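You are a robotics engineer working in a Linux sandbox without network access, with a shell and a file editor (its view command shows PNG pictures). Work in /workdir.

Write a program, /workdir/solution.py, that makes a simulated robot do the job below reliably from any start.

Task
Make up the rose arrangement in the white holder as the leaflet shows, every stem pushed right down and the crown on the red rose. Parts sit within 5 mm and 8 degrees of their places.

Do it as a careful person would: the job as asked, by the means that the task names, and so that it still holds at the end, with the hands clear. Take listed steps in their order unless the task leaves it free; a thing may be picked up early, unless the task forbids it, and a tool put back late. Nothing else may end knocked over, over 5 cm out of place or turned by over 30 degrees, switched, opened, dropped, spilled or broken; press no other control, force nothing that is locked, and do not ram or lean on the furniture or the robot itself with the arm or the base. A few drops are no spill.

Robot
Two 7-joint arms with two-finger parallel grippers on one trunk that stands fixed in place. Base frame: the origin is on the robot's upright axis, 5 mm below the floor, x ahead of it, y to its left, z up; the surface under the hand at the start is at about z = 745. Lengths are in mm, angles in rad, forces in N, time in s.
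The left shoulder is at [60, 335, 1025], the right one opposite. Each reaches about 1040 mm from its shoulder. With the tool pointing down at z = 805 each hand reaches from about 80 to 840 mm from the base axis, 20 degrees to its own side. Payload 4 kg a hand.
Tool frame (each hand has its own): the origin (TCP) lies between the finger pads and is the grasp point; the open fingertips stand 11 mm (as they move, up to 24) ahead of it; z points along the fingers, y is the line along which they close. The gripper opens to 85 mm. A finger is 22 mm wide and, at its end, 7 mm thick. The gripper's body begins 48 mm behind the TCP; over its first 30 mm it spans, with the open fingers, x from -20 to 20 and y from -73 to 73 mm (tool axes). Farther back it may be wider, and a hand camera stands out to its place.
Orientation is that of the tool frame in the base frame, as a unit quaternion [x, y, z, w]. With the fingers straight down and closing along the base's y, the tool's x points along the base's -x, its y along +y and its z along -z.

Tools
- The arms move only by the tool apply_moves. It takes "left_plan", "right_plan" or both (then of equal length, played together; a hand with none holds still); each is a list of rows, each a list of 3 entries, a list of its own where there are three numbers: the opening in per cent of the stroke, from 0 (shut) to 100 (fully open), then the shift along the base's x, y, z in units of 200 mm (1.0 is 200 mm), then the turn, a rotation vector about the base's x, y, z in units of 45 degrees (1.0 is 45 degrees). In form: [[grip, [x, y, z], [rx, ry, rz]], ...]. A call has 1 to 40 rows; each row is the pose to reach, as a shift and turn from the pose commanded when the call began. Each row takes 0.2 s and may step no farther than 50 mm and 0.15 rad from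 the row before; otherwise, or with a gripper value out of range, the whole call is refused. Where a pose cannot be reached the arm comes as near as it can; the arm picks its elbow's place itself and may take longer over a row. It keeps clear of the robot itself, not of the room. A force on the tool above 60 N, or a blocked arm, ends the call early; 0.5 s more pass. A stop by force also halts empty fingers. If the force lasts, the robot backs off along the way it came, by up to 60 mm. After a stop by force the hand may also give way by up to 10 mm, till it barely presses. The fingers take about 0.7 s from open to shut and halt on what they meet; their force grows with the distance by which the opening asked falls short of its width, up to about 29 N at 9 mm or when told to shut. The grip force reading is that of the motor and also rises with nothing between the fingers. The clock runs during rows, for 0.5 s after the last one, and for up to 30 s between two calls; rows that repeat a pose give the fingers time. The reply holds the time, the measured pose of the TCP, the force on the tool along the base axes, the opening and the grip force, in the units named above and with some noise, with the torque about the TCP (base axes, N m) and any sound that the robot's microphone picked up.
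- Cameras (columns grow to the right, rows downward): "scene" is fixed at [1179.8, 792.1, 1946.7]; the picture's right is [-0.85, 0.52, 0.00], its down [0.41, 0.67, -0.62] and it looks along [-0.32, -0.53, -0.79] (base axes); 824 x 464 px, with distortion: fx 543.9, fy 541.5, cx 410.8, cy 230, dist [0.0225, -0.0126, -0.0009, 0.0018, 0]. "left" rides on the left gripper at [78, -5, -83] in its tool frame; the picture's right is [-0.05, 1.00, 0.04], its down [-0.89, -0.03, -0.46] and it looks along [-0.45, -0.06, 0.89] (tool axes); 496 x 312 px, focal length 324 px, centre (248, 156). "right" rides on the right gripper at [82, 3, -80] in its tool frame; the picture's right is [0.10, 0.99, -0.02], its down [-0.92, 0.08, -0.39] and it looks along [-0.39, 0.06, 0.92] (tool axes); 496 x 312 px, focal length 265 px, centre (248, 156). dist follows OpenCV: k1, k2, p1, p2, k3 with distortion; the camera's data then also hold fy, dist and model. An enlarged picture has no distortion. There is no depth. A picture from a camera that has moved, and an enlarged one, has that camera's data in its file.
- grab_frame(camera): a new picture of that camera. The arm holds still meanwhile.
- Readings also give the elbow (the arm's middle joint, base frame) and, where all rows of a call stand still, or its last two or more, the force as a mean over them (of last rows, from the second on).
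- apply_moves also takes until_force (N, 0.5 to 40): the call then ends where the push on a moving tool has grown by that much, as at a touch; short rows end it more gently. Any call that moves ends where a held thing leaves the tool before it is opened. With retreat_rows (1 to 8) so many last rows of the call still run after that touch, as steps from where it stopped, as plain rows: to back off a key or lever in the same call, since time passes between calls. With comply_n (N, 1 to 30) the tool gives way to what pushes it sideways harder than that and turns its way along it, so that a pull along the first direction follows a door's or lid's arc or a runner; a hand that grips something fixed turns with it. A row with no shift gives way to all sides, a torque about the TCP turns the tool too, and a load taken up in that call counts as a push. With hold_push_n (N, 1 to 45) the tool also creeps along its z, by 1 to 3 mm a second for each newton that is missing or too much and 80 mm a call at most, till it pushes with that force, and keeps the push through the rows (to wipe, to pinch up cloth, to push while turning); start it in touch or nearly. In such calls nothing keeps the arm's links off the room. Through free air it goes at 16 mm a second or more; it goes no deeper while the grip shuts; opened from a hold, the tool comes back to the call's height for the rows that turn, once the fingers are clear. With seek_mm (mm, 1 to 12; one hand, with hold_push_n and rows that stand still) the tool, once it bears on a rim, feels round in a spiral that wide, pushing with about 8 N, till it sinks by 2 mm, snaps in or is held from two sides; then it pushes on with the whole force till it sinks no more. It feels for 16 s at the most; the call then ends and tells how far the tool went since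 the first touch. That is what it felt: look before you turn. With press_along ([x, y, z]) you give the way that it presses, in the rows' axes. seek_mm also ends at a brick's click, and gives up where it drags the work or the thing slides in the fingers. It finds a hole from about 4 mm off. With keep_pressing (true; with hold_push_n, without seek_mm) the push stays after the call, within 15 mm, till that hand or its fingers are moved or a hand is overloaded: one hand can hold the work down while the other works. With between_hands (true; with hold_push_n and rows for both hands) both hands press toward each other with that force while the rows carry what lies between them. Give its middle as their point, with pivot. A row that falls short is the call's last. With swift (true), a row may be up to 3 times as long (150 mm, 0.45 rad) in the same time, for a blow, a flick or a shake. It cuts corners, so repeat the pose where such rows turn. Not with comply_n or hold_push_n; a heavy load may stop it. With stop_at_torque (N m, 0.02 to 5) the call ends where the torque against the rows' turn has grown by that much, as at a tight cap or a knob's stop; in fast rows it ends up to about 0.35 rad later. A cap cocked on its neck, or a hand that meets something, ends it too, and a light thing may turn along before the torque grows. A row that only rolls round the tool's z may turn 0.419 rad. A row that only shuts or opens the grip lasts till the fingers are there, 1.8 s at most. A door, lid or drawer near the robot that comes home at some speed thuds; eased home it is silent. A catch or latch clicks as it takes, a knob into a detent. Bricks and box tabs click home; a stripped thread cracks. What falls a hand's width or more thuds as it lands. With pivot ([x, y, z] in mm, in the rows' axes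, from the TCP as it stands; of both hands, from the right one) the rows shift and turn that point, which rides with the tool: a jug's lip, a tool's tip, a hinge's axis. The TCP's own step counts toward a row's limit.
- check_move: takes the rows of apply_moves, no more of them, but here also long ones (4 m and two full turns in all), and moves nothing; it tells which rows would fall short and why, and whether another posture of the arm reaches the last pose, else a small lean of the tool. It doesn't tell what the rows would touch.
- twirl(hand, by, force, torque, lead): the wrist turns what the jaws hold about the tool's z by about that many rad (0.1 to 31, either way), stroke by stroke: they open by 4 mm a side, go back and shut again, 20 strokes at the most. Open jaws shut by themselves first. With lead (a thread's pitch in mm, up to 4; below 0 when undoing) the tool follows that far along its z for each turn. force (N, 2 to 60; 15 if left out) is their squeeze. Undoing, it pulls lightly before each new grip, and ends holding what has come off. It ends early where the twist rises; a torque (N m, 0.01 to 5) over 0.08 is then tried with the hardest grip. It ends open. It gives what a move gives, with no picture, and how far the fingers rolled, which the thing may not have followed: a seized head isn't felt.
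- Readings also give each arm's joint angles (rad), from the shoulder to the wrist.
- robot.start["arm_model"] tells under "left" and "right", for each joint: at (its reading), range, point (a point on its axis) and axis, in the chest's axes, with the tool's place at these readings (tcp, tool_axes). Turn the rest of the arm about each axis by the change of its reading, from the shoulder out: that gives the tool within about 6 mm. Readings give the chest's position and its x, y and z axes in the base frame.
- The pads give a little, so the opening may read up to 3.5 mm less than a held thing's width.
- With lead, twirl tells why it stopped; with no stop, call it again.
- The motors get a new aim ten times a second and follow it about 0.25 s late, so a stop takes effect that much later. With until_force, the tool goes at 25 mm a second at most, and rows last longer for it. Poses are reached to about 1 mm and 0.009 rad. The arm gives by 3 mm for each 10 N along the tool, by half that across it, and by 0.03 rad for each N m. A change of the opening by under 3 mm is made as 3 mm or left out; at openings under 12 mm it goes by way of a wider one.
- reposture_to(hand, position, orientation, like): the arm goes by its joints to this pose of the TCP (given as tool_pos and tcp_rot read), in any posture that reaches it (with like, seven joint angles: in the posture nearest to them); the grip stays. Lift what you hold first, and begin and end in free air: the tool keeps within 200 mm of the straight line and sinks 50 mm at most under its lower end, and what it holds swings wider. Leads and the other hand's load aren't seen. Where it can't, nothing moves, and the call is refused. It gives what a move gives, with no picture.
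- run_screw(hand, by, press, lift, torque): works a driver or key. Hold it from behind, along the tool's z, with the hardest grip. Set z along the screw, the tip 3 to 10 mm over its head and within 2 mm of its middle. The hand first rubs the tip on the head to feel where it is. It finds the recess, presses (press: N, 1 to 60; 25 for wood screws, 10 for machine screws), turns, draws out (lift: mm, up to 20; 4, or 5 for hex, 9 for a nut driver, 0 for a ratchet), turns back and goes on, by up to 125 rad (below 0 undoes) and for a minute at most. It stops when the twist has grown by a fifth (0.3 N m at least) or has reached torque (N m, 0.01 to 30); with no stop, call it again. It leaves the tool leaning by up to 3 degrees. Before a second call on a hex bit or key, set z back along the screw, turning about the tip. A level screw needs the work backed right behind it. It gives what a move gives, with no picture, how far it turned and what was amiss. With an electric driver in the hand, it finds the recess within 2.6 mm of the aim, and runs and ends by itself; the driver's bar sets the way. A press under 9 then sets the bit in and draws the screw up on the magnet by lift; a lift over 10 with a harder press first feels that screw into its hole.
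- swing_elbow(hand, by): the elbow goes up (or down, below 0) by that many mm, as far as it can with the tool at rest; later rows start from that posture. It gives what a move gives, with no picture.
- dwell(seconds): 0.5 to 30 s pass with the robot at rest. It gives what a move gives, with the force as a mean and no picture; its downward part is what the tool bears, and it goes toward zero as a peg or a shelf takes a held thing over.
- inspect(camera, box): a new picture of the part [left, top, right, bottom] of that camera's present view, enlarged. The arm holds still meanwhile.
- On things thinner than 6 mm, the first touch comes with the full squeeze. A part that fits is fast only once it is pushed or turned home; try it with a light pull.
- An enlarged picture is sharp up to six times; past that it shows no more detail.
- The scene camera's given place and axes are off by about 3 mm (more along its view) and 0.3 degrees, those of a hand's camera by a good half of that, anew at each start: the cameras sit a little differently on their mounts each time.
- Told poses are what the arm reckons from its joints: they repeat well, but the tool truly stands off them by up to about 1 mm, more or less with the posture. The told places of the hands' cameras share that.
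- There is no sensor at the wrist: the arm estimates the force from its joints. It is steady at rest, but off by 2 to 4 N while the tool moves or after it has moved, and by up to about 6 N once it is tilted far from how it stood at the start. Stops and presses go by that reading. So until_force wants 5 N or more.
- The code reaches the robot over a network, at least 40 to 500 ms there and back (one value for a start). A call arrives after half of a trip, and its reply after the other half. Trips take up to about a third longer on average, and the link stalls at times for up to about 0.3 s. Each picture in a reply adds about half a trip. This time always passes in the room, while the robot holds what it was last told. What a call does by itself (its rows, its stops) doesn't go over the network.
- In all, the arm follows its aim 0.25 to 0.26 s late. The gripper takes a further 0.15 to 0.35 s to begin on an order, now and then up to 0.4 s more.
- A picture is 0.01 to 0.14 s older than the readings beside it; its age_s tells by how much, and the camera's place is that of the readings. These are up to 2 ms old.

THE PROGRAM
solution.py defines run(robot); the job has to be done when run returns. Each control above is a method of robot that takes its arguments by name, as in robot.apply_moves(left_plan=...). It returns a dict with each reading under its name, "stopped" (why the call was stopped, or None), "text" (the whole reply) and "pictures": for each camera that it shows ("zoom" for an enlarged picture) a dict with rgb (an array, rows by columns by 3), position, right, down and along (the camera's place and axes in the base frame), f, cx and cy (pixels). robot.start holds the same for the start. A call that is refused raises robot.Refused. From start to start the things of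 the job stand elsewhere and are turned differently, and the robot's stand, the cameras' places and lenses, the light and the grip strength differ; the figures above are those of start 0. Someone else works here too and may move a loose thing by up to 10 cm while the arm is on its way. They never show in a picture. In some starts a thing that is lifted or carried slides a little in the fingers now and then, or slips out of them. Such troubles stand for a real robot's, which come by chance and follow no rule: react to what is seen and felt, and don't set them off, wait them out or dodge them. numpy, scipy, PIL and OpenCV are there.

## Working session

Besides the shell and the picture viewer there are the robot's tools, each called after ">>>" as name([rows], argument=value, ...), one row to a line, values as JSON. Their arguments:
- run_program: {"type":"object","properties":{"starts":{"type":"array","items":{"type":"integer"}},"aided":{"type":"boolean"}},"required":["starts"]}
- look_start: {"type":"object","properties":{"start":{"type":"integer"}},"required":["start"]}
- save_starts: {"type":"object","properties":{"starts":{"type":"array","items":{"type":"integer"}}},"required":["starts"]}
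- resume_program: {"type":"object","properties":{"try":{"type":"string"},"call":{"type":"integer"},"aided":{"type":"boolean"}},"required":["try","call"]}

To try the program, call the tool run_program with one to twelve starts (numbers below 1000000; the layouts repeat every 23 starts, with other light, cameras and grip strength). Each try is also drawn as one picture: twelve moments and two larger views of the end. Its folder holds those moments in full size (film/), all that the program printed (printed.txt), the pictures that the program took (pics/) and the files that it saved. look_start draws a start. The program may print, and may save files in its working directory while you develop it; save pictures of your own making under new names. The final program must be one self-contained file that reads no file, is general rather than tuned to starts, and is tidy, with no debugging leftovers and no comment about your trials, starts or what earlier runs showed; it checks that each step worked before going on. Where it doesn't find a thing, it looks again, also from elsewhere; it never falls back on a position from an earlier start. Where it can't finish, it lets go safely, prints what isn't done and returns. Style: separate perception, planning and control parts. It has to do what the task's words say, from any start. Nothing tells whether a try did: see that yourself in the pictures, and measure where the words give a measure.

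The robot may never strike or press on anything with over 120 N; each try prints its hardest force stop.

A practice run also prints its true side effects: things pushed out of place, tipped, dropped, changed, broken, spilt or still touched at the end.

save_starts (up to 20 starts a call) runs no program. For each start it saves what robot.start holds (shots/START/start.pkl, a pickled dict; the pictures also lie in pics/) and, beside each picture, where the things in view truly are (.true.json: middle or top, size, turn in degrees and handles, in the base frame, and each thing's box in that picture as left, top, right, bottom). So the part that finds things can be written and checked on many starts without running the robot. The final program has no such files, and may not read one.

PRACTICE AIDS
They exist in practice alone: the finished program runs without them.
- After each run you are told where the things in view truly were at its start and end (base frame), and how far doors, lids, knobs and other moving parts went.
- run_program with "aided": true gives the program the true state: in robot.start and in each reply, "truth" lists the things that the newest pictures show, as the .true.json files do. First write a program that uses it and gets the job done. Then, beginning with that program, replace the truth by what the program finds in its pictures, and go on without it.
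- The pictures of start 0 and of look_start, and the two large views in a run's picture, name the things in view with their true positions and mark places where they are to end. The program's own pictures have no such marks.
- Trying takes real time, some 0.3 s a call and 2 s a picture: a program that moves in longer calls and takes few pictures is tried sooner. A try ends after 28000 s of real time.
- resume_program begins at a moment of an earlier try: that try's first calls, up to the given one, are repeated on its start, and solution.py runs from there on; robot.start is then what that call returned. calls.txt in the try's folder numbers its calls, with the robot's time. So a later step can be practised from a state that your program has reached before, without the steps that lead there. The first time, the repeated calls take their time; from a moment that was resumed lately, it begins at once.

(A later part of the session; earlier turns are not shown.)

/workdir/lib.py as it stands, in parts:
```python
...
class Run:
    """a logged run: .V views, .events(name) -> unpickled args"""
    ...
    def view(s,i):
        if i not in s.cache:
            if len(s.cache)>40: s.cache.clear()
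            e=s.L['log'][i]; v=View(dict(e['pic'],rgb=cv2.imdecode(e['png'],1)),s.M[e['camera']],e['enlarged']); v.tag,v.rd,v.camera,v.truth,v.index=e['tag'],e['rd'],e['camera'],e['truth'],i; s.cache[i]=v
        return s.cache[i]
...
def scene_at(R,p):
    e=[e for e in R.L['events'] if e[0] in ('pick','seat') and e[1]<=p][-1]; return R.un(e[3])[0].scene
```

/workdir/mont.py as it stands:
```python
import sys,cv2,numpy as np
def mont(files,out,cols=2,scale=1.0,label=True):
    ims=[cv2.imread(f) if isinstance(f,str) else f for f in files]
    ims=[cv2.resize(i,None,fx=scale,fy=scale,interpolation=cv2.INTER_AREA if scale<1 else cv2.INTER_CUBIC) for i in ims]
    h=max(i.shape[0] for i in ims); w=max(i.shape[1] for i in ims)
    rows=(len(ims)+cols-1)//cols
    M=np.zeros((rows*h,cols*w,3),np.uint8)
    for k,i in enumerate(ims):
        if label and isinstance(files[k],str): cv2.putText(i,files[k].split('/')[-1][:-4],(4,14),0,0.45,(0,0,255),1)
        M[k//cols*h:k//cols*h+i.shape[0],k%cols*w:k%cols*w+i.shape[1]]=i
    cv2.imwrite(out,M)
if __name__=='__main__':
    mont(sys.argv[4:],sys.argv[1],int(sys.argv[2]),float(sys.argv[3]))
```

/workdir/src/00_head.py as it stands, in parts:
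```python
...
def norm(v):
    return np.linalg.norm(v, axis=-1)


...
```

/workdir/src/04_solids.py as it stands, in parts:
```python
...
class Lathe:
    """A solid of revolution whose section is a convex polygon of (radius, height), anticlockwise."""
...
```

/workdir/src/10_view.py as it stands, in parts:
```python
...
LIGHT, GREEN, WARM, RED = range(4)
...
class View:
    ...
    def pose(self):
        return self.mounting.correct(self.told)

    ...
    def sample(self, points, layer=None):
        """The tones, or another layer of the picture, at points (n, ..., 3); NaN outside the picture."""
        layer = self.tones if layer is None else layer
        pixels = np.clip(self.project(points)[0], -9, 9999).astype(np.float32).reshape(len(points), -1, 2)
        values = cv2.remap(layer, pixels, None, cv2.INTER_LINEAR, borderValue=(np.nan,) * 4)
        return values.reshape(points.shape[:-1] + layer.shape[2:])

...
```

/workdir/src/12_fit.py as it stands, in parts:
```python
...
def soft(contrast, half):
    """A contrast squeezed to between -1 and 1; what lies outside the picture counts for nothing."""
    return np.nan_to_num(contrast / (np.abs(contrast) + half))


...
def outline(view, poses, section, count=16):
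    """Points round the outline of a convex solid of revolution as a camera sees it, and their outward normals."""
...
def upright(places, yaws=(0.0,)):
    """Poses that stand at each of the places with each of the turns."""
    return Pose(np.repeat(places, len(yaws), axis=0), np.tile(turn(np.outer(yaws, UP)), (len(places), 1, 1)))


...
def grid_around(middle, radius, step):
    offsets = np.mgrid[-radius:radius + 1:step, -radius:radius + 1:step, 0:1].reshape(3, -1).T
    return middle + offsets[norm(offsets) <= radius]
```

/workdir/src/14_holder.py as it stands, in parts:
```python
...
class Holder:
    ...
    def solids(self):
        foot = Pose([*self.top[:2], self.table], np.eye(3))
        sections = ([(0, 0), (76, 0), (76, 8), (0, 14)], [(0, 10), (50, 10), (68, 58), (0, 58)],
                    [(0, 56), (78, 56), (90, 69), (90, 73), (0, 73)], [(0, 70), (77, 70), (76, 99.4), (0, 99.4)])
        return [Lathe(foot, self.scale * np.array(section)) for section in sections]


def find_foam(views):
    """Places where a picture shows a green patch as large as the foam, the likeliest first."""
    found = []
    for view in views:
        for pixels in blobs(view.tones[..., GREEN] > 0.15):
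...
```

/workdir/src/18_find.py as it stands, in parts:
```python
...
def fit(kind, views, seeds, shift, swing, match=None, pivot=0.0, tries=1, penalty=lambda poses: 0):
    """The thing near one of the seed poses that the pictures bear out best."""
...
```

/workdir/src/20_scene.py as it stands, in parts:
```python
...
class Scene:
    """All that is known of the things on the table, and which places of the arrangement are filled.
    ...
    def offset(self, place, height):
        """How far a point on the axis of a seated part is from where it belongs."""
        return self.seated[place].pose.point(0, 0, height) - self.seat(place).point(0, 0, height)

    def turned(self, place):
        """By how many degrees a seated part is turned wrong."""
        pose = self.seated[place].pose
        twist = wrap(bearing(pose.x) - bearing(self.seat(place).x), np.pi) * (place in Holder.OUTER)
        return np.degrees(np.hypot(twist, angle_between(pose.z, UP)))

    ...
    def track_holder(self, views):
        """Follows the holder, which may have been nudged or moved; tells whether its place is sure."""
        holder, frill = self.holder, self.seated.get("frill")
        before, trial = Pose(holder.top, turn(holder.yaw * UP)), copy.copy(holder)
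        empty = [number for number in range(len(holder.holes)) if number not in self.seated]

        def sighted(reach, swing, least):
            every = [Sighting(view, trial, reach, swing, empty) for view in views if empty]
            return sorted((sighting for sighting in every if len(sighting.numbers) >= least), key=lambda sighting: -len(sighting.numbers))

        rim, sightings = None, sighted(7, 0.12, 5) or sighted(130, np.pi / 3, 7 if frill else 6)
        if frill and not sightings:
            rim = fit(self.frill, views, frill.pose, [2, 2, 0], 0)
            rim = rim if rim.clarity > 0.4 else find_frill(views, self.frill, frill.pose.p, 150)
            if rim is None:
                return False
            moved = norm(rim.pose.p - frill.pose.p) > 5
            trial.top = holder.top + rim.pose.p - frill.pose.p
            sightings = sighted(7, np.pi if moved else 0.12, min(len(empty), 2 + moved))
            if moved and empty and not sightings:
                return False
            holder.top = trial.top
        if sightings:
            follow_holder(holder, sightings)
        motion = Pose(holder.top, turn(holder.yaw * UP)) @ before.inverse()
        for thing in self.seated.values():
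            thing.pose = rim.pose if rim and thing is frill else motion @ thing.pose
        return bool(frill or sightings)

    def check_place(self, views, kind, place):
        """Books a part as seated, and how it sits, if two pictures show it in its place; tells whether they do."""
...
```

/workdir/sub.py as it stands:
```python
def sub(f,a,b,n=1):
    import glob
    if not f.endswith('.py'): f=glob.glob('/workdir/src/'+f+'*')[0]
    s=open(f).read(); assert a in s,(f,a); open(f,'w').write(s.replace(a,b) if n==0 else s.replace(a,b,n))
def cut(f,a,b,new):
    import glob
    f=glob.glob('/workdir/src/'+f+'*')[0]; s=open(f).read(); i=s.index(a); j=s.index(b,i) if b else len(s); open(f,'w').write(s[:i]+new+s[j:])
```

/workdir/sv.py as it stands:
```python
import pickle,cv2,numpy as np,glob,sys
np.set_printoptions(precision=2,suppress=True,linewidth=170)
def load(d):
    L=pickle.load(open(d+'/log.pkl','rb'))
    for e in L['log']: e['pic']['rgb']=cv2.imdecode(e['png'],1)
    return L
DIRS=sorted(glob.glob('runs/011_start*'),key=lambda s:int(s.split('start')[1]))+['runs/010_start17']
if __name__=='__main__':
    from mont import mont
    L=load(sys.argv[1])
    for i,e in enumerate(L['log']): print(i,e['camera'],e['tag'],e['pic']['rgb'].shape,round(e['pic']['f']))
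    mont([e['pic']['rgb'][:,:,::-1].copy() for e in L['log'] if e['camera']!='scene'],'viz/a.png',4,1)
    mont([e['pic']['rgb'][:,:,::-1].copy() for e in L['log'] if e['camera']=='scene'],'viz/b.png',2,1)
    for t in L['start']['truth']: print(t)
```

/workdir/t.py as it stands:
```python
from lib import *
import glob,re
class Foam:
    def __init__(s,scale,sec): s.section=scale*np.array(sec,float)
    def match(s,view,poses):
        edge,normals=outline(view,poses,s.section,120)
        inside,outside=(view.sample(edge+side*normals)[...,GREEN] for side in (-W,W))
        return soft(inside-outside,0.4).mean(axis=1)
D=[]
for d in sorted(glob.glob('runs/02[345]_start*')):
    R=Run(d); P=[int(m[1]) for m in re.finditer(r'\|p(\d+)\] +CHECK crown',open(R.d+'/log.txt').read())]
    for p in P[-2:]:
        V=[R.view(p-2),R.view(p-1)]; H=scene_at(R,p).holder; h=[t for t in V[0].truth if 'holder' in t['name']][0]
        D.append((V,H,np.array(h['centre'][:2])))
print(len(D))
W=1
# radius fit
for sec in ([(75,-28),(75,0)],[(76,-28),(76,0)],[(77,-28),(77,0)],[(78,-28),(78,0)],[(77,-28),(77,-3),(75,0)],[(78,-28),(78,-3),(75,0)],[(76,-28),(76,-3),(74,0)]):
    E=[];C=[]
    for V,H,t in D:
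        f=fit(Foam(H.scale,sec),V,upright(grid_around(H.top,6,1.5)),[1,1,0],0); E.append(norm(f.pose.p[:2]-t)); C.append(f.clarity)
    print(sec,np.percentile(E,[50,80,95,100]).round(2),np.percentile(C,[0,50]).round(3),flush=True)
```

```bash
cd /workdir && python3 - <<'E'
s=open('t.py').read()
s=s[:s.index('W=1')]+'''
def ev(sec,nv=2,z=0):
    E=[];C=[]
    for V,H,t in D:
        f=fit(Foam(H.scale,sec),V[:nv],upright(grid_around(H.top,6,1.5)),[1,1,z],0); E.append(norm(f.pose.p[:2]-t)); C.append(f.clarity)
    print(sec,W,nv,z,np.percentile(E,[50,80,95,100]).round(2),np.sqrt(np.mean(np.square(E))).round(2),np.percentile(C,[0,50]).round(3),flush=True)
W=1
for sec in ([(76.5,-28),(76.5,-3),(74,0)],[(76.5,-28),(76.5,-2),(74.5,0)],[(76.5,-28),(76.5,-4),(73,0)],[(76.2,-28),(76.2,-2),(74.5,0)],[(76.5,-26),(76.5,-3),(74,0)],[(76.5,-30),(76.5,-3),(74,0)]): ev(sec)
sec=[(76.5,-28),(76.5,-3),(74,0)]
ev(sec,1); ev(sec,1,1); ev(sec,2,1)
for W in (0.6,1.6): ev(sec)
'''
open('t.py','w').write(s)
E
python3 t.py | head -14
```

```text
39
[(76.5, -28), (76.5, -3), (74, 0)] 1 2 0 [0.74 1.48 1.88 2.26] 1.05 [0.09 0.18]
[(76.5, -28), (76.5, -2), (74.5, 0)] 1 2 0 [0.82 1.46 1.92 2.31] 1.11 [0.09 0.17]
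[(76.5, -28), (76.5, -4), (73, 0)] 1 2 0 [0.69 1.49 1.85 2.33] 1.06 [0.09 0.18]
[(76.2, -28), (76.2, -2), (74.5, 0)] 1 2 0 [0.91 1.52 2.01 2.27] 1.14 [0.09 0.17]
[(76.5, -26), (76.5, -3), (74, 0)] 1 2 0 [0.69 1.3  1.82 2.24] 1.0 [0.09 0.18]
[(76.5, -30), (76.5, -3), (74, 0)] 1 2 0 [0.97 1.48 2.08 2.44] 1.16 [0.09 0.17]
[(76.5, -28), (76.5, -3), (74, 0)] 1 1 0 [1.15 1.82 2.36 2.87] 1.42 [0.06 0.09]
[(76.5, -28), (76.5, -3), (74, 0)] 1 1 1 [1.2  1.84 2.38 2.87] 1.44 [0.06 0.09]
[(76.5, -28), (76.5, -3), (74, 0)] 1 2 1 [0.76 1.5  2.1  2.42] 1.12 [0.09 0.18]
[(76.5, -28), (76.5, -3), (74, 0)] 0.6 2 0 [0.76 1.36 1.89 2.35] 1.06 [0.07 0.13]
[(76.5, -28), (76.5, -3), (74, 0)] 1.6 2 0 [0.94 1.48 2.01 2.22] 1.15 [0.11 0.21]
```

```bash
cd /workdir && python3 - <<'E'
s=open('t.py').read()
s=s[:s.index('def ev')]+'''
W=0.8
sec=[(76.5,-26),(76.5,-3),(74,0)]; A=[]
for V,H,t in D:
    S=Scene(H); S.check_place(V,S.crown,'crown'); c=S.seated['crown'].middle[:2]; ct=np.array([x for x in V[0].truth if 'crown' in x['name']][0]['centre'][:2])
    r=[norm(c-H.top[:2]-ct+t)]
    for nv in (2,1):
        f=fit(Foam(H.scale,sec),V[:nv],upright(grid_around(H.top,6,1.5)),[1,1,0],0); r.append(norm(c-f.pose.p[:2]-ct+t))
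    A.append(r)
A=np.array(A); print(np.sqrt((A**2).mean(0)),np.percentile(A,[50,90,100],axis=0).round(2))
'''
open('t.py','w').write(s)
E
python3 t.py | head -14
```

```text
39
[1.33 1.07 1.34] [[1.06 0.76 0.98]
 [2.05 1.24 2.02]
 [2.94 2.99 3.11]]
```

```bash
cd /workdir && python3 - <<'E'
from sub import *
sub('14','''        return [Lathe(foot, self.scale * np.array(section)) for section in sections]
''','''        return [Lathe(foot, self.scale * np.array(section)) for section in sections]

    def match(self, view, poses):
        """The foam's outline shows between the roses even when all its holes are filled."""
        edge, normals = outline(view, poses, self.scale * np.array([(76.5, -26), (76.5, -3), (74, 0)]), 120)
        return soft((view.sample(edge - 0.8 * normals) - view.sample(edge + 0.8 * normals))[..., GREEN], 0.4).mean(axis=1)
''')
sub('20','''            holder.top = trial.top
''','''            holder.top = fit(holder, views, upright(grid_around(trial.top, 4.5, 1.5)), [1, 1, 0], 0,
                             penalty=lambda poses: 0.001 * norm(poses.p - trial.top) ** 2).pose.p
''')
E
cat > t_check.py <<'E'
"""replay butterfly checks: error of the top's offset"""
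from lib import *
import lib,glob,re
from multiprocessing import Pool
def job(d):
    R=Run(d); out=[]; last=(0,0); V=[]
    for m in re.finditer(r'\|p(\d+)\] +CHECK butterfly (\d)',open(d+'/log.txt').read()):
        p,pl=int(m[1]),int(m[2]); V=(V[:-1] if last==(p-2,pl) else [])+[R.view(p-2),R.view(p-1)]; last=(p,pl)
        T=V[-1].truth; ho=[t for t in T if 'holder' in t['name']][0]; S=scene_at(R,p); H=S.holder
        H.top=np.r_[ho['centre'][:2],H.top[2]]; H.top=fit(H,V[-2:],upright(grid_around(H.top,3,1.5)),[1,1,0],0).pose.p
        hole=H.holes[pl][:2]; t=min((t for t in T if 'butterfly' in t['name']),key=lambda t:norm(t['centre'][:2]-hole))
        tr=t['centre'][:2]-(hole-H.top[:2]+ho['centre'][:2])
        if norm(tr)>10 or t['tilt']>9: continue
        ok=S.check_place(V,S.butterfly,pl)
        if ok: o=S.offset(pl,S.butterfly.length-5); out.append((norm(o[:2]-tr),o[2],S.turned(pl),norm(o[:2]),norm(tr),len(V),d[5:],p,pl))
        else: out.append((np.nan,0,0,0,0,len(V),d[5:],p,pl))
    return out
if __name__=='__main__':
    with Pool(2) as P: B=sum(P.map(job,sorted(glob.glob('runs/%s_start*'%sys.argv[1]))),[])
    A=np.array([b[:6] for b in B])
    for n in (2,3):
        a=A[np.minimum(A[:,5],3)==n]
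        print(n,len(a),'unseen',np.isnan(a[:,0]).sum(),'err',np.nanpercentile(a[:,0],[50,80,95,100]).round(1),'high',(a[:,1]>4).sum(),'turned',(a[:,2]>7).sum(),'false lean',((a[:,3]>5)&(a[:,4]<3.5)).sum(),'missed',((a[:,3]<5)&(a[:,4]>5.5)).sum(),'of',(a[:,4]>5.5).sum())
    if sys.argv[2:]:
        for b in sorted(B,key=lambda b:-np.nan_to_num(b[0],nan=9))[:12]: print(np.round(b[:6],1),*b[6:])
E
time OMP_NUM_THREADS=1 python3 t_check.py '02[345]' v
```

```text
2 178 unseen 0 err [ 1.5  2.5  4.9 10.4] high 7 turned 1 false lean 11 missed 1 of 20
3 38 unseen 1 err [ 1.2  2.6 10.6 13.7] high 1 turned 0 false lean 1 missed 0 of 13
[13.7 -0.5  5.5 11.   2.7  3. ] 025_start109 140 8
[11.8 -0.6  4.5  5.8  6.3  3. ] 025_start109 129 8
[10.4  0.2 11.4 11.1  0.7  2. ] 025_start106 118 8
[10.4 -0.7  2.4  5.3  5.2  3. ] 023_start82 95 7
[9.9 8.2 1.5 3.7 6.3 2. ] 025_start109 127 8
[ 9.2  5.8  4.7 11.1  2.3  2. ] 025_start102 140 8
[9.1 5.5 4.6 7.4 2.3 2. ] 025_start109 150 8
[nan  0.  0.  0.  0.  4.] 025_start109 131 8
[9.  5.6 1.9 3.8 5.3 2. ] 023_start82 93 7
[ 7.7  6.2  4.8 10.9  3.3  2. ] 024_start88 122 8
[7.1 4.3 3.1 4.8 2.3 2. ] 025_start109 138 8
[5.7 1.5 5.8 8.5 2.9 2. ] 023_start85 101 9
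real	0m39.597s
user	1m13.918s
sys	0m0.896s
```

```bash
cd /workdir && cp -r src src_bak6 && wc -l src/*.py && cat mk.sh && cat j.py | head -60
```

```text
   133 src/00_head.py
    78 src/04_solids.py
   113 src/10_view.py
    63 src/12_fit.py
   110 src/14_holder.py
   230 src/16_kinds.py
   254 src/18_find.py
   213 src/20_scene.py
   125 src/40_kin.py
    73 src/44_route.py
    77 src/46_viewpoints.py
   318 src/48_grasps.py
   118 src/60_arm.py
    30 src/62_cameras.py
   162 src/64_lookout.py
   240 src/65_handling.py
    89 src/66_florist.py
  2426 total
#!/bin/bash
cd /workdir; if [ "$1" = final ]; then cat src/*.py > solution.py; else cat src/*.py exp/rec.py $1 > solution.py; fi; python3 -c "import solution" && wc -l solution.py
from lib import *
import glob
for d in sorted(glob.glob('runs/%s_start*'%sys.argv[1])):
    L=pickle.load(open(d+'/log.pkl','rb')); print(d[-3:],judge(L['end']) if L['end'] else '')
```

```bash
cd /workdir && cat src/66_florist.py
```

```text
# ---------------------------------------------------------------- Control: the job

class Florist:
    """Fills the places of the arrangement in the leaflet's order, and checks each before it goes on."""

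    STEPS, PATIENCE, CORRECTIONS = 150, 9, 7  # the most steps, setbacks, and corrections of one part

    def __init__(self, lookout):
        self.lookout, self.scene, self.handler = lookout, lookout.scene, Handler(lookout)
        self.corrections, self.reviewed = Counter(), False

    def arrange(self):
        """Works till all is seated. After a setback it frees its hand and takes stock anew."""
        scene, steps = self.scene, iter(range(self.STEPS))
        for setbacks in range(self.PATIENCE):
            try:
                if setbacks:
                    self._recover()
                for _ in steps:
                    if scene.unchecked:
                        self._check(scene.unchecked[0])
                    elif scene.next_kind() is scene.crown and not self.reviewed:
                        self.reviewed = True
                        self.lookout.review(self.handler.arm.hand, Holder.OUTER)
                    elif scene.next_kind():
                        self._transfer(scene.next_kind())
                return
            except Trouble as trouble:
                print(f"Setback: {trouble}.")
        self._free_hand()

    def _transfer(self, kind):
        """Takes a part of that kind and seats it, or puts it where it can be taken better."""
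        scene = self.scene
        if not scene.spares(kind):
            raise Trouble(f"no {kind.name} is to be seen")
        self.reviewed &= kind is scene.crown
        pick = self.handler.take(scene.spares(kind))
        if pick and not (pick.direct and self.handler.seat()):
            self.handler.put_aside()
            self.lookout.survey(self.handler.arm.pose.p)

    def _check(self, place):
        """Looks whether a part sits well in its place, and corrects it if it doesn't."""
        scene, kind = self.scene, self.scene.seated[place].kind
        if not self.lookout.examine(self.handler.arm.hand, kind, place):
            scene.unseat(place)
            raise Trouble(f"the {kind.name} isn't seen in its place")
        if scene.flaw(place) and self.corrections[place] < self.CORRECTIONS:
            self.corrections[place] += 1
            if isinstance(kind, Rose):
                self.handler.press(place)
            else:
                scene.admit([scene.unseat(place)])

    def _free_hand(self):
        if self.handler.arm.load:
            with suppress(Trouble):
                self.handler.put_aside()
        if self.handler.arm.load:
            self.handler.set_down()

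    def _recover(self):
        """Finds the holder and the loose parts anew. A part that is nowhere about may have dropped into its place."""
        scene, lookout, arm = self.scene, self.lookout, self.handler.arm
        self._free_hand()
        focus, kind = arm.pose.p, scene.next_kind()
        lookout.track_holder(arm.hand)
        if kind:
            lookout.survey(focus)
            for place in scene.open_places(kind):
                if scene.lacking(kind) and lookout.examine(arm.hand, kind, place, looks=1):
                    scene.forget(scene.seated[place])


def run(robot):
    lookout = Lookout(robot)
    try:
        lookout.find_holder()
        Florist(lookout).arrange()
    except Trouble as trouble:
        print(f"Stopped: {trouble}.")
    for hand in HANDS:
        with suppress(Trouble):
            lookout.park(hand)
    shortfalls = lookout.scene.shortfalls() if lookout.scene else ["everything"]
    print(f"Not done: {'; '.join(shortfalls)}." if shortfalls else "The arrangement is complete.")
```

```bash
cd /workdir && cat src/00_head.py src/04_solids.py src/10_view.py src/12_fit.py
```

```text
import copy
from collections import Counter
from contextlib import contextmanager, suppress
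from dataclasses import dataclass
from functools import cached_property, partial
from itertools import product

import cv2
import numpy as np
from scipy import ndimage
from scipy.optimize import least_squares
from scipy.sparse.csgraph import dijkstra
from scipy.spatial import ConvexHull
from scipy.spatial.transform import Rotation

HANDS = ("left", "right")
UP = np.array([0.0, 0.0, 1.0])
USUAL_TABLE = 745.0


def other(hand):
    return HANDS[hand == HANDS[0]]


def unit(v):
    v = np.asarray(v, float)
    return v / np.maximum(np.linalg.norm(v, axis=-1, keepdims=True), 1e-12)


def norm(v):
    return np.linalg.norm(v, axis=-1)


def dot(a, b):
    return np.sum(a * b, axis=-1)


def across(v, axis):
    """The part of v that is square to a unit axis."""
    return v - dot(v, axis)[..., None] * axis


def heading(angle):
    """Level unit vector(s) at an angle from the base's x."""
    angle = np.asarray(angle, float)
    return np.stack([np.cos(angle), np.sin(angle), np.zeros_like(angle)], axis=-1)


def circle(count):
    return np.arange(count) * 2 * np.pi / count


def bearing(v):
    return np.arctan2(v[..., 1], v[..., 0])


def wrap(angle, period=2 * np.pi):
    return (angle + period / 2) % period - period / 2


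def ramp(value, low, high):
    """0 at low, rising evenly to 1 at high."""
    return np.clip((value - low) / (high - low), 0, 1)


def cheapest(cost, count):
    """Indices of the lowest finite costs, the lowest first."""
    return np.argsort(cost)[:min(count, np.isfinite(cost).sum())]


def angle_between(a, b):
    return np.arccos(np.clip(dot(unit(a), unit(b)), -1, 1))


def turn(rotvec):
    """Rotation matrices of rotation vectors, in any array shape."""
    rotvec = np.asarray(rotvec, float)
    return Rotation.from_rotvec(rotvec.reshape(-1, 3)).as_matrix().reshape(rotvec.shape + (3,))


def turn_between(start, end):
    """Rotation vector, in base axes, that takes one orientation to another."""
    return Rotation.from_matrix(end @ np.swapaxes(start, -1, -2)).as_rotvec()


def axes_from(z, x=None):
    """Right-handed axes (as columns) with this z, and an x as near as can be to the given one."""
    z = unit(z)
    if x is None:
        x = np.eye(3)[np.argmin(np.abs(z), axis=-1)]
    x = unit(across(np.asarray(x, float), z))
    z = np.broadcast_to(z, x.shape)
    return np.stack([x, np.cross(z, x), z], axis=-1)


class Pose:
    """A rigid placement, or an array of them: position p and axes r (as columns)."""

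    def __init__(self, p, r):
        self.p, self.r = np.asarray(p, float), np.asarray(r, float)

    def __matmul__(self, other):
        return Pose(self.p + (self.r @ other.p[..., None])[..., 0], self.r @ other.r)

    def __getitem__(self, index):
        return Pose(self.p[index], self.r[index])

    def inverse(self):
        back = np.swapaxes(self.r, -1, -2)
        return Pose(-(back @ self.p[..., None])[..., 0], back)

    def shifted(self, by):
        p = self.p + by
        return Pose(p, np.broadcast_to(self.r, p.shape + (3,)))

    def place(self, points):
        """Local points (n, 3) in the outer frame."""
        return np.asarray(points, float) @ np.swapaxes(self.r, -1, -2) + self.p[..., None, :]

    def point(self, *xyz):
        return self.p + self.r @ np.array(xyz, float)

    def local(self, points):
        return (points - self.p) @ self.r

    x = property(lambda self: self.r[..., 0])
    y = property(lambda self: self.r[..., 1])
    z = property(lambda self: self.r[..., 2])


def joined(poses):
    """Several arrays of poses as one."""
    return Pose(np.vstack([pose.p.reshape(-1, 3) for pose in poses]), np.vstack([pose.r.reshape(-1, 3, 3) for pose in poses]))


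def segment_distance(points, a, b):
    along = np.clip(dot(points - a, b - a) / np.maximum(dot(b - a, b - a), 1e-9), 0, 1)
    return norm(points - a - along[..., None] * (b - a))


class Rod:
    def __init__(self, a, b, radius):
        self.a, self.b, self.radius = a, b, radius
        self.middle, self.extent = (a + b) / 2, norm(b - a) / 2 + radius

    def distance(self, points):
        return segment_distance(points, self.a, self.b) - self.radius


class Box:
    def __init__(self, pose, half):
        self.pose, self.half = pose, np.asarray(half, float)
        self.middle, self.extent = pose.p, norm(self.half)

    def distance(self, points):
        over = np.abs(self.pose.local(points)) - self.half
        return norm(np.maximum(over, 0)) + np.minimum(over.max(axis=-1), 0)


class Lathe:
    """A solid of revolution whose section is a convex polygon of (radius, height), anticlockwise."""

    def __init__(self, pose, section):
        self.pose, self.section = pose, np.asarray(section, float)
        height = (self.section[:, 1].min() + self.section[:, 1].max()) / 2
        self.middle, self.extent = pose.point(0, 0, height), norm(self.section - [0, height]).max()

    def distance(self, points):
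        local = self.pose.local(points)
        flat = np.stack([np.hypot(local[..., 0], local[..., 1]), local[..., 2]], axis=-1)
        nearest, inside = np.inf, True
        for a, b in zip(self.section, np.roll(self.section, -1, axis=0)):
            if a[0] or b[0]:
                nearest = np.minimum(nearest, segment_distance(flat, a, b))
                inside = inside & ((flat - a) @ [a[1] - b[1], b[0] - a[0]] > 0)
        return np.where(inside, -nearest, nearest)


class Fence:
    """All that lies farther than a margin outside the ground plan of some points."""

    middle, extent = np.zeros(3), np.inf

    def __init__(self, points, margin):
        self.sides = ConvexHull(points[:, :2]).equations - [0, 0, margin]

    def distance(self, points):
        return -np.max(points[..., :2] @ self.sides[:, :2].T + self.sides[:, 2], axis=-1)


def clearance(poses, balls, solids, floor, cap=30.0):
    """Least gap, up to cap, from balls (x, y, z, radius) that ride on each pose to the solids and the floor."""
    points = poses.place(balls[:, :3])
    radii, squares = np.broadcast_to(balls[:, 3], points.shape[:-1]), np.einsum("...k,...k", points, points)
    gaps = np.minimum(points[..., 2] - radii - floor, cap)
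    for solid in solids:
        near = squares - 2 * (points @ solid.middle) < (solid.extent + cap + balls[:, 3]) ** 2 - solid.middle @ solid.middle
        if near.any():
            gaps[near] = np.minimum(gaps[near], solid.distance(points[near]) - radii[near])
    return gaps.min(axis=-1)


def distance_to(solids, points):
    return np.min([solid.distance(points) for solid in solids] + [np.full(points.shape[:-1], np.inf)], axis=0)


def sight_is_free(eyes, targets, solids, spare=12.0):
    """Whether nothing stands between eyes and targets, leaving out the last bit before the target."""
    steps = spare + (norm(eyes - targets)[..., None] - spare) * np.linspace(0, 1, 40) ** 2
    points = np.asarray(targets)[..., None, :] + steps[..., None] * unit(eyes - targets)[..., None, :]
    return distance_to(solids, points).min(axis=-1) > 2


# ---------------------------------------------------------------- Perception: pictures

LIGHT, GREEN, WARM, RED = range(4)


class Mounting:
    """How a camera truly sits against what the robot tells: on its bracket, and with the arm that carries it."""

    def __init__(self):
        self.slip, self.drift = Pose(np.zeros(3), np.eye(3)), np.zeros(3)
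        self.casts = {False: [], True: []}

    def correct(self, told):
        return told.shifted(self.drift) @ self.slip

    def colour_cast(self, rgb, enlarged):
        """How reddish and yellowish grey looks in a picture; never far from the camera's first pictures."""
        light, tints = log_colours(rgb[::2, ::2])
        cast, earlier = np.zeros(2), self.casts[enlarged]
        for limit in (0.3, 0.12):
            grey = (norm(tints - cast) < limit) & (light > 4) & (rgb[::2, ::2].max(axis=2) < 248)
            if grey.mean() > 0.02:
                cast = np.median(tints[grey], axis=0)
        earlier.append(cast)
        usual = np.median(earlier[:7], axis=0)
        return cast if norm(cast - usual) < 0.06 else usual


def log_colours(rgb):
    """Log brightness, and the log ratios of red to green and of green to blue."""
    logs = np.log(cv2.GaussianBlur(rgb.astype(np.float32), (0, 0), 0.7) + 12)
    return logs[..., 1], -np.diff(logs, axis=2)


class View:
    """A picture without distortion, and where its camera stood."""

    def __init__(self, picture, mounting, enlarged=False):
        self.rgb, self.f = np.ascontiguousarray(picture["rgb"], np.uint8), picture["f"]
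        self.centre = np.array([picture["cx"], picture["cy"]]) - 0.5
        if "dist" in picture:
            lens = np.array([[self.f, 0, self.centre[0]], [0, picture["fy"], self.centre[1]], [0, 0, 1]])
            plain = np.array([[self.f, 0, self.centre[0]], [0, self.f, self.centre[1]], [0, 0, 1]])
            self.rgb = cv2.undistort(self.rgb, lens, np.asarray(picture["dist"], float), None, plain)
        axes = np.column_stack([picture["right"], picture["down"], picture["along"]])
        self.told = Pose(picture["position"], Rotation.from_matrix(axes).as_matrix())
        self.size = np.array(self.rgb.shape[1::-1])
        self.mounting, self.cast = mounting, mounting.colour_cast(self.rgb, enlarged)

    @property
    def pose(self):
        return self.mounting.correct(self.told)

    def project(self, points, pose=None):
        """Pixels of points, and how many pixels a millimetre makes there."""
        local = (pose or self.pose).local(points)
        scale = self.f / np.maximum(local[..., 2], 1e-3)
        return local[..., :2] * scale[..., None] + self.centre, scale

    def rays(self, pixels):
        flat = (np.asarray(pixels, float) - self.centre) / self.f
        return unit(np.concatenate([flat, np.ones(flat.shape[:-1] + (1,))], axis=-1)) @ self.pose.r.T

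    def at_height(self, pixels, z):
        rays, eye = self.rays(pixels), self.pose.p
        return eye + rays * ((z - eye[2]) / np.minimum(rays[..., 2], -1e-3))[..., None]

    def shows(self, points, margin=0):
        pixels = self.project(points)[0]
        return np.all((pixels >= margin) & (pixels <= self.size - 1 - margin), axis=-1)

    def sample(self, points, layer=None):
        """The tones, or another layer of the picture, at points (n, ..., 3); NaN outside the picture."""
        layer = self.tones if layer is None else layer
        pixels = np.clip(self.project(points)[0], -9, 9999).astype(np.float32).reshape(len(points), -1, 2)
        values = cv2.remap(layer, pixels, None, cv2.INTER_LINEAR, borderValue=(np.nan,) * 4)
        return values.reshape(points.shape[:-1] + layer.shape[2:])

    @cached_property
    def tones(self):
        """Log brightness and how green, warm (wood, gold) and red each pixel is, with the colour cast taken out."""
        light, tints = log_colours(self.rgb)
        reddish, yellowish = np.moveaxis(tints - self.cast, 2, 0)
        red = np.maximum(reddish - np.maximum(yellowish, 0) - 0.1, 0)
        green = np.maximum(-reddish - np.maximum(-yellowish, 0), 0)
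        warm = np.maximum(reddish + yellowish, 0) * ramp(red, 0.3, 0.1)
        return np.dstack([light, green, warm, red]).astype(np.float32)

    def copy(self):
        twin = copy.copy(self)
        twin.tones = self.tones.copy()
        return twin

    def erase(self, tone, points, radius):
        """Takes a tone out round points that have been accounted for."""
        mask = np.zeros(self.tones.shape[:2], np.uint8)
        for pixel, scale in zip(*self.project(points[self.shows(points, -20)])):
            cv2.circle(mask, (round(pixel[0]), round(pixel[1])), int(radius * scale) + 1, 1, -1)
        self.tones[mask > 0, tone] = 0


def blobs(mask):
    """The pixels (column, row) of each connected part of a mask."""
    labels = ndimage.label(mask, np.ones((3, 3)))[0]
    for number, box in enumerate(ndimage.find_objects(labels), 1):
        yield (np.argwhere(labels[box] == number) + [box[0].start, box[1].start])[:, ::-1]


def disc(diameter):
    size = max(3, int(diameter) | 1)
    return cv2.getStructuringElement(cv2.MORPH_ELLIPSE, (size, size))


# ---------------------------------------------------------------- Perception: fitting shapes to pictures

def soft(contrast, half):
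    """A contrast squeezed to between -1 and 1; what lies outside the picture counts for nothing."""
    return np.nan_to_num(contrast / (np.abs(contrast) + half))


def climb(score, pose, shift, swing, pivot=0.0, rounds=14):
    """The pose of highest score near a given one. Shift and swing spread the search along and about the base axes."""
    random = np.random.default_rng(0)
    spread = np.diag(np.r_[np.broadcast_to(shift, 3), np.broadcast_to(swing, 3)] ** 2.0)
    mean, anchor = np.zeros(6), pose.point(0, 0, pivot)

    def moved(steps):
        axes = turn(steps[..., 3:]) @ pose.r
        return Pose(anchor + steps[..., :3] - pivot * axes[..., 2], axes)

    for _ in range(rounds):
        steps = random.multivariate_normal(np.zeros(6), spread, 120, check_valid="ignore")
        steps[0] = 0
        best = steps[np.argsort(-score(moved(mean + steps)))[:14]]
        weights = np.log(15 / np.arange(1, 15))
        mean = mean + weights @ best / weights.sum()
        spread = 0.25 * spread + 0.6 * (best.T * weights) @ best / weights.sum()
    return moved(mean)


def support(match, views, poses):
    """How well each picture bears out each pose, (view, pose); a picture in which the thing is hidden says nothing."""
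    return np.array([np.maximum(match(view, poses), 0) for view in views]).reshape(len(views), len(poses.p))


def facing(view, poses, height):
    """The poses turned about their z till their x points to the camera, and the cosine of z to the line of sight."""
    sight = unit(view.pose.p - poses.point(0, 0, height))
    return Pose(poses.p, axes_from(poses.z, sight + 1e-6)), dot(sight, poses.z)


def outline(view, poses, section, count=16):
    """Points round the outline of a convex solid of revolution as a camera sees it, and their outward normals."""
    poses, cosine = facing(view, poses, section[:, 1].mean())
    sine, angles = np.sqrt(1 - np.minimum(cosine ** 2, 1))[:, None], circle(count) + np.pi / count
    normals = np.stack(np.broadcast_arrays(-cosine[:, None] * np.cos(angles), np.sin(angles), sine * np.cos(angles)), axis=-1)
    level = normals * [1, 1, 0]
    corner = section[np.argmax(np.stack([norm(level), normals[..., 2]], axis=-1) @ section.T, axis=-1)]
    return poses.place(corner[..., :1] * unit(level) + corner[..., 1:] * UP), normals @ np.swapaxes(poses.r, -1, -2)


def upright(places, yaws=(0.0,)):
    """Poses that stand at each of the places with each of the turns."""
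    return Pose(np.repeat(places, len(yaws), axis=0), np.tile(turn(np.outer(yaws, UP)), (len(places), 1, 1)))


def thinned(points, cell):
    """One of the points in each cell of a grid."""
    return points[np.unique(np.floor(points / cell), axis=0, return_index=True)[1]]


def grid_around(middle, radius, step):
    offsets = np.mgrid[-radius:radius + 1:step, -radius:radius + 1:step, 0:1].reshape(3, -1).T
    return middle + offsets[norm(offsets) <= radius]
```

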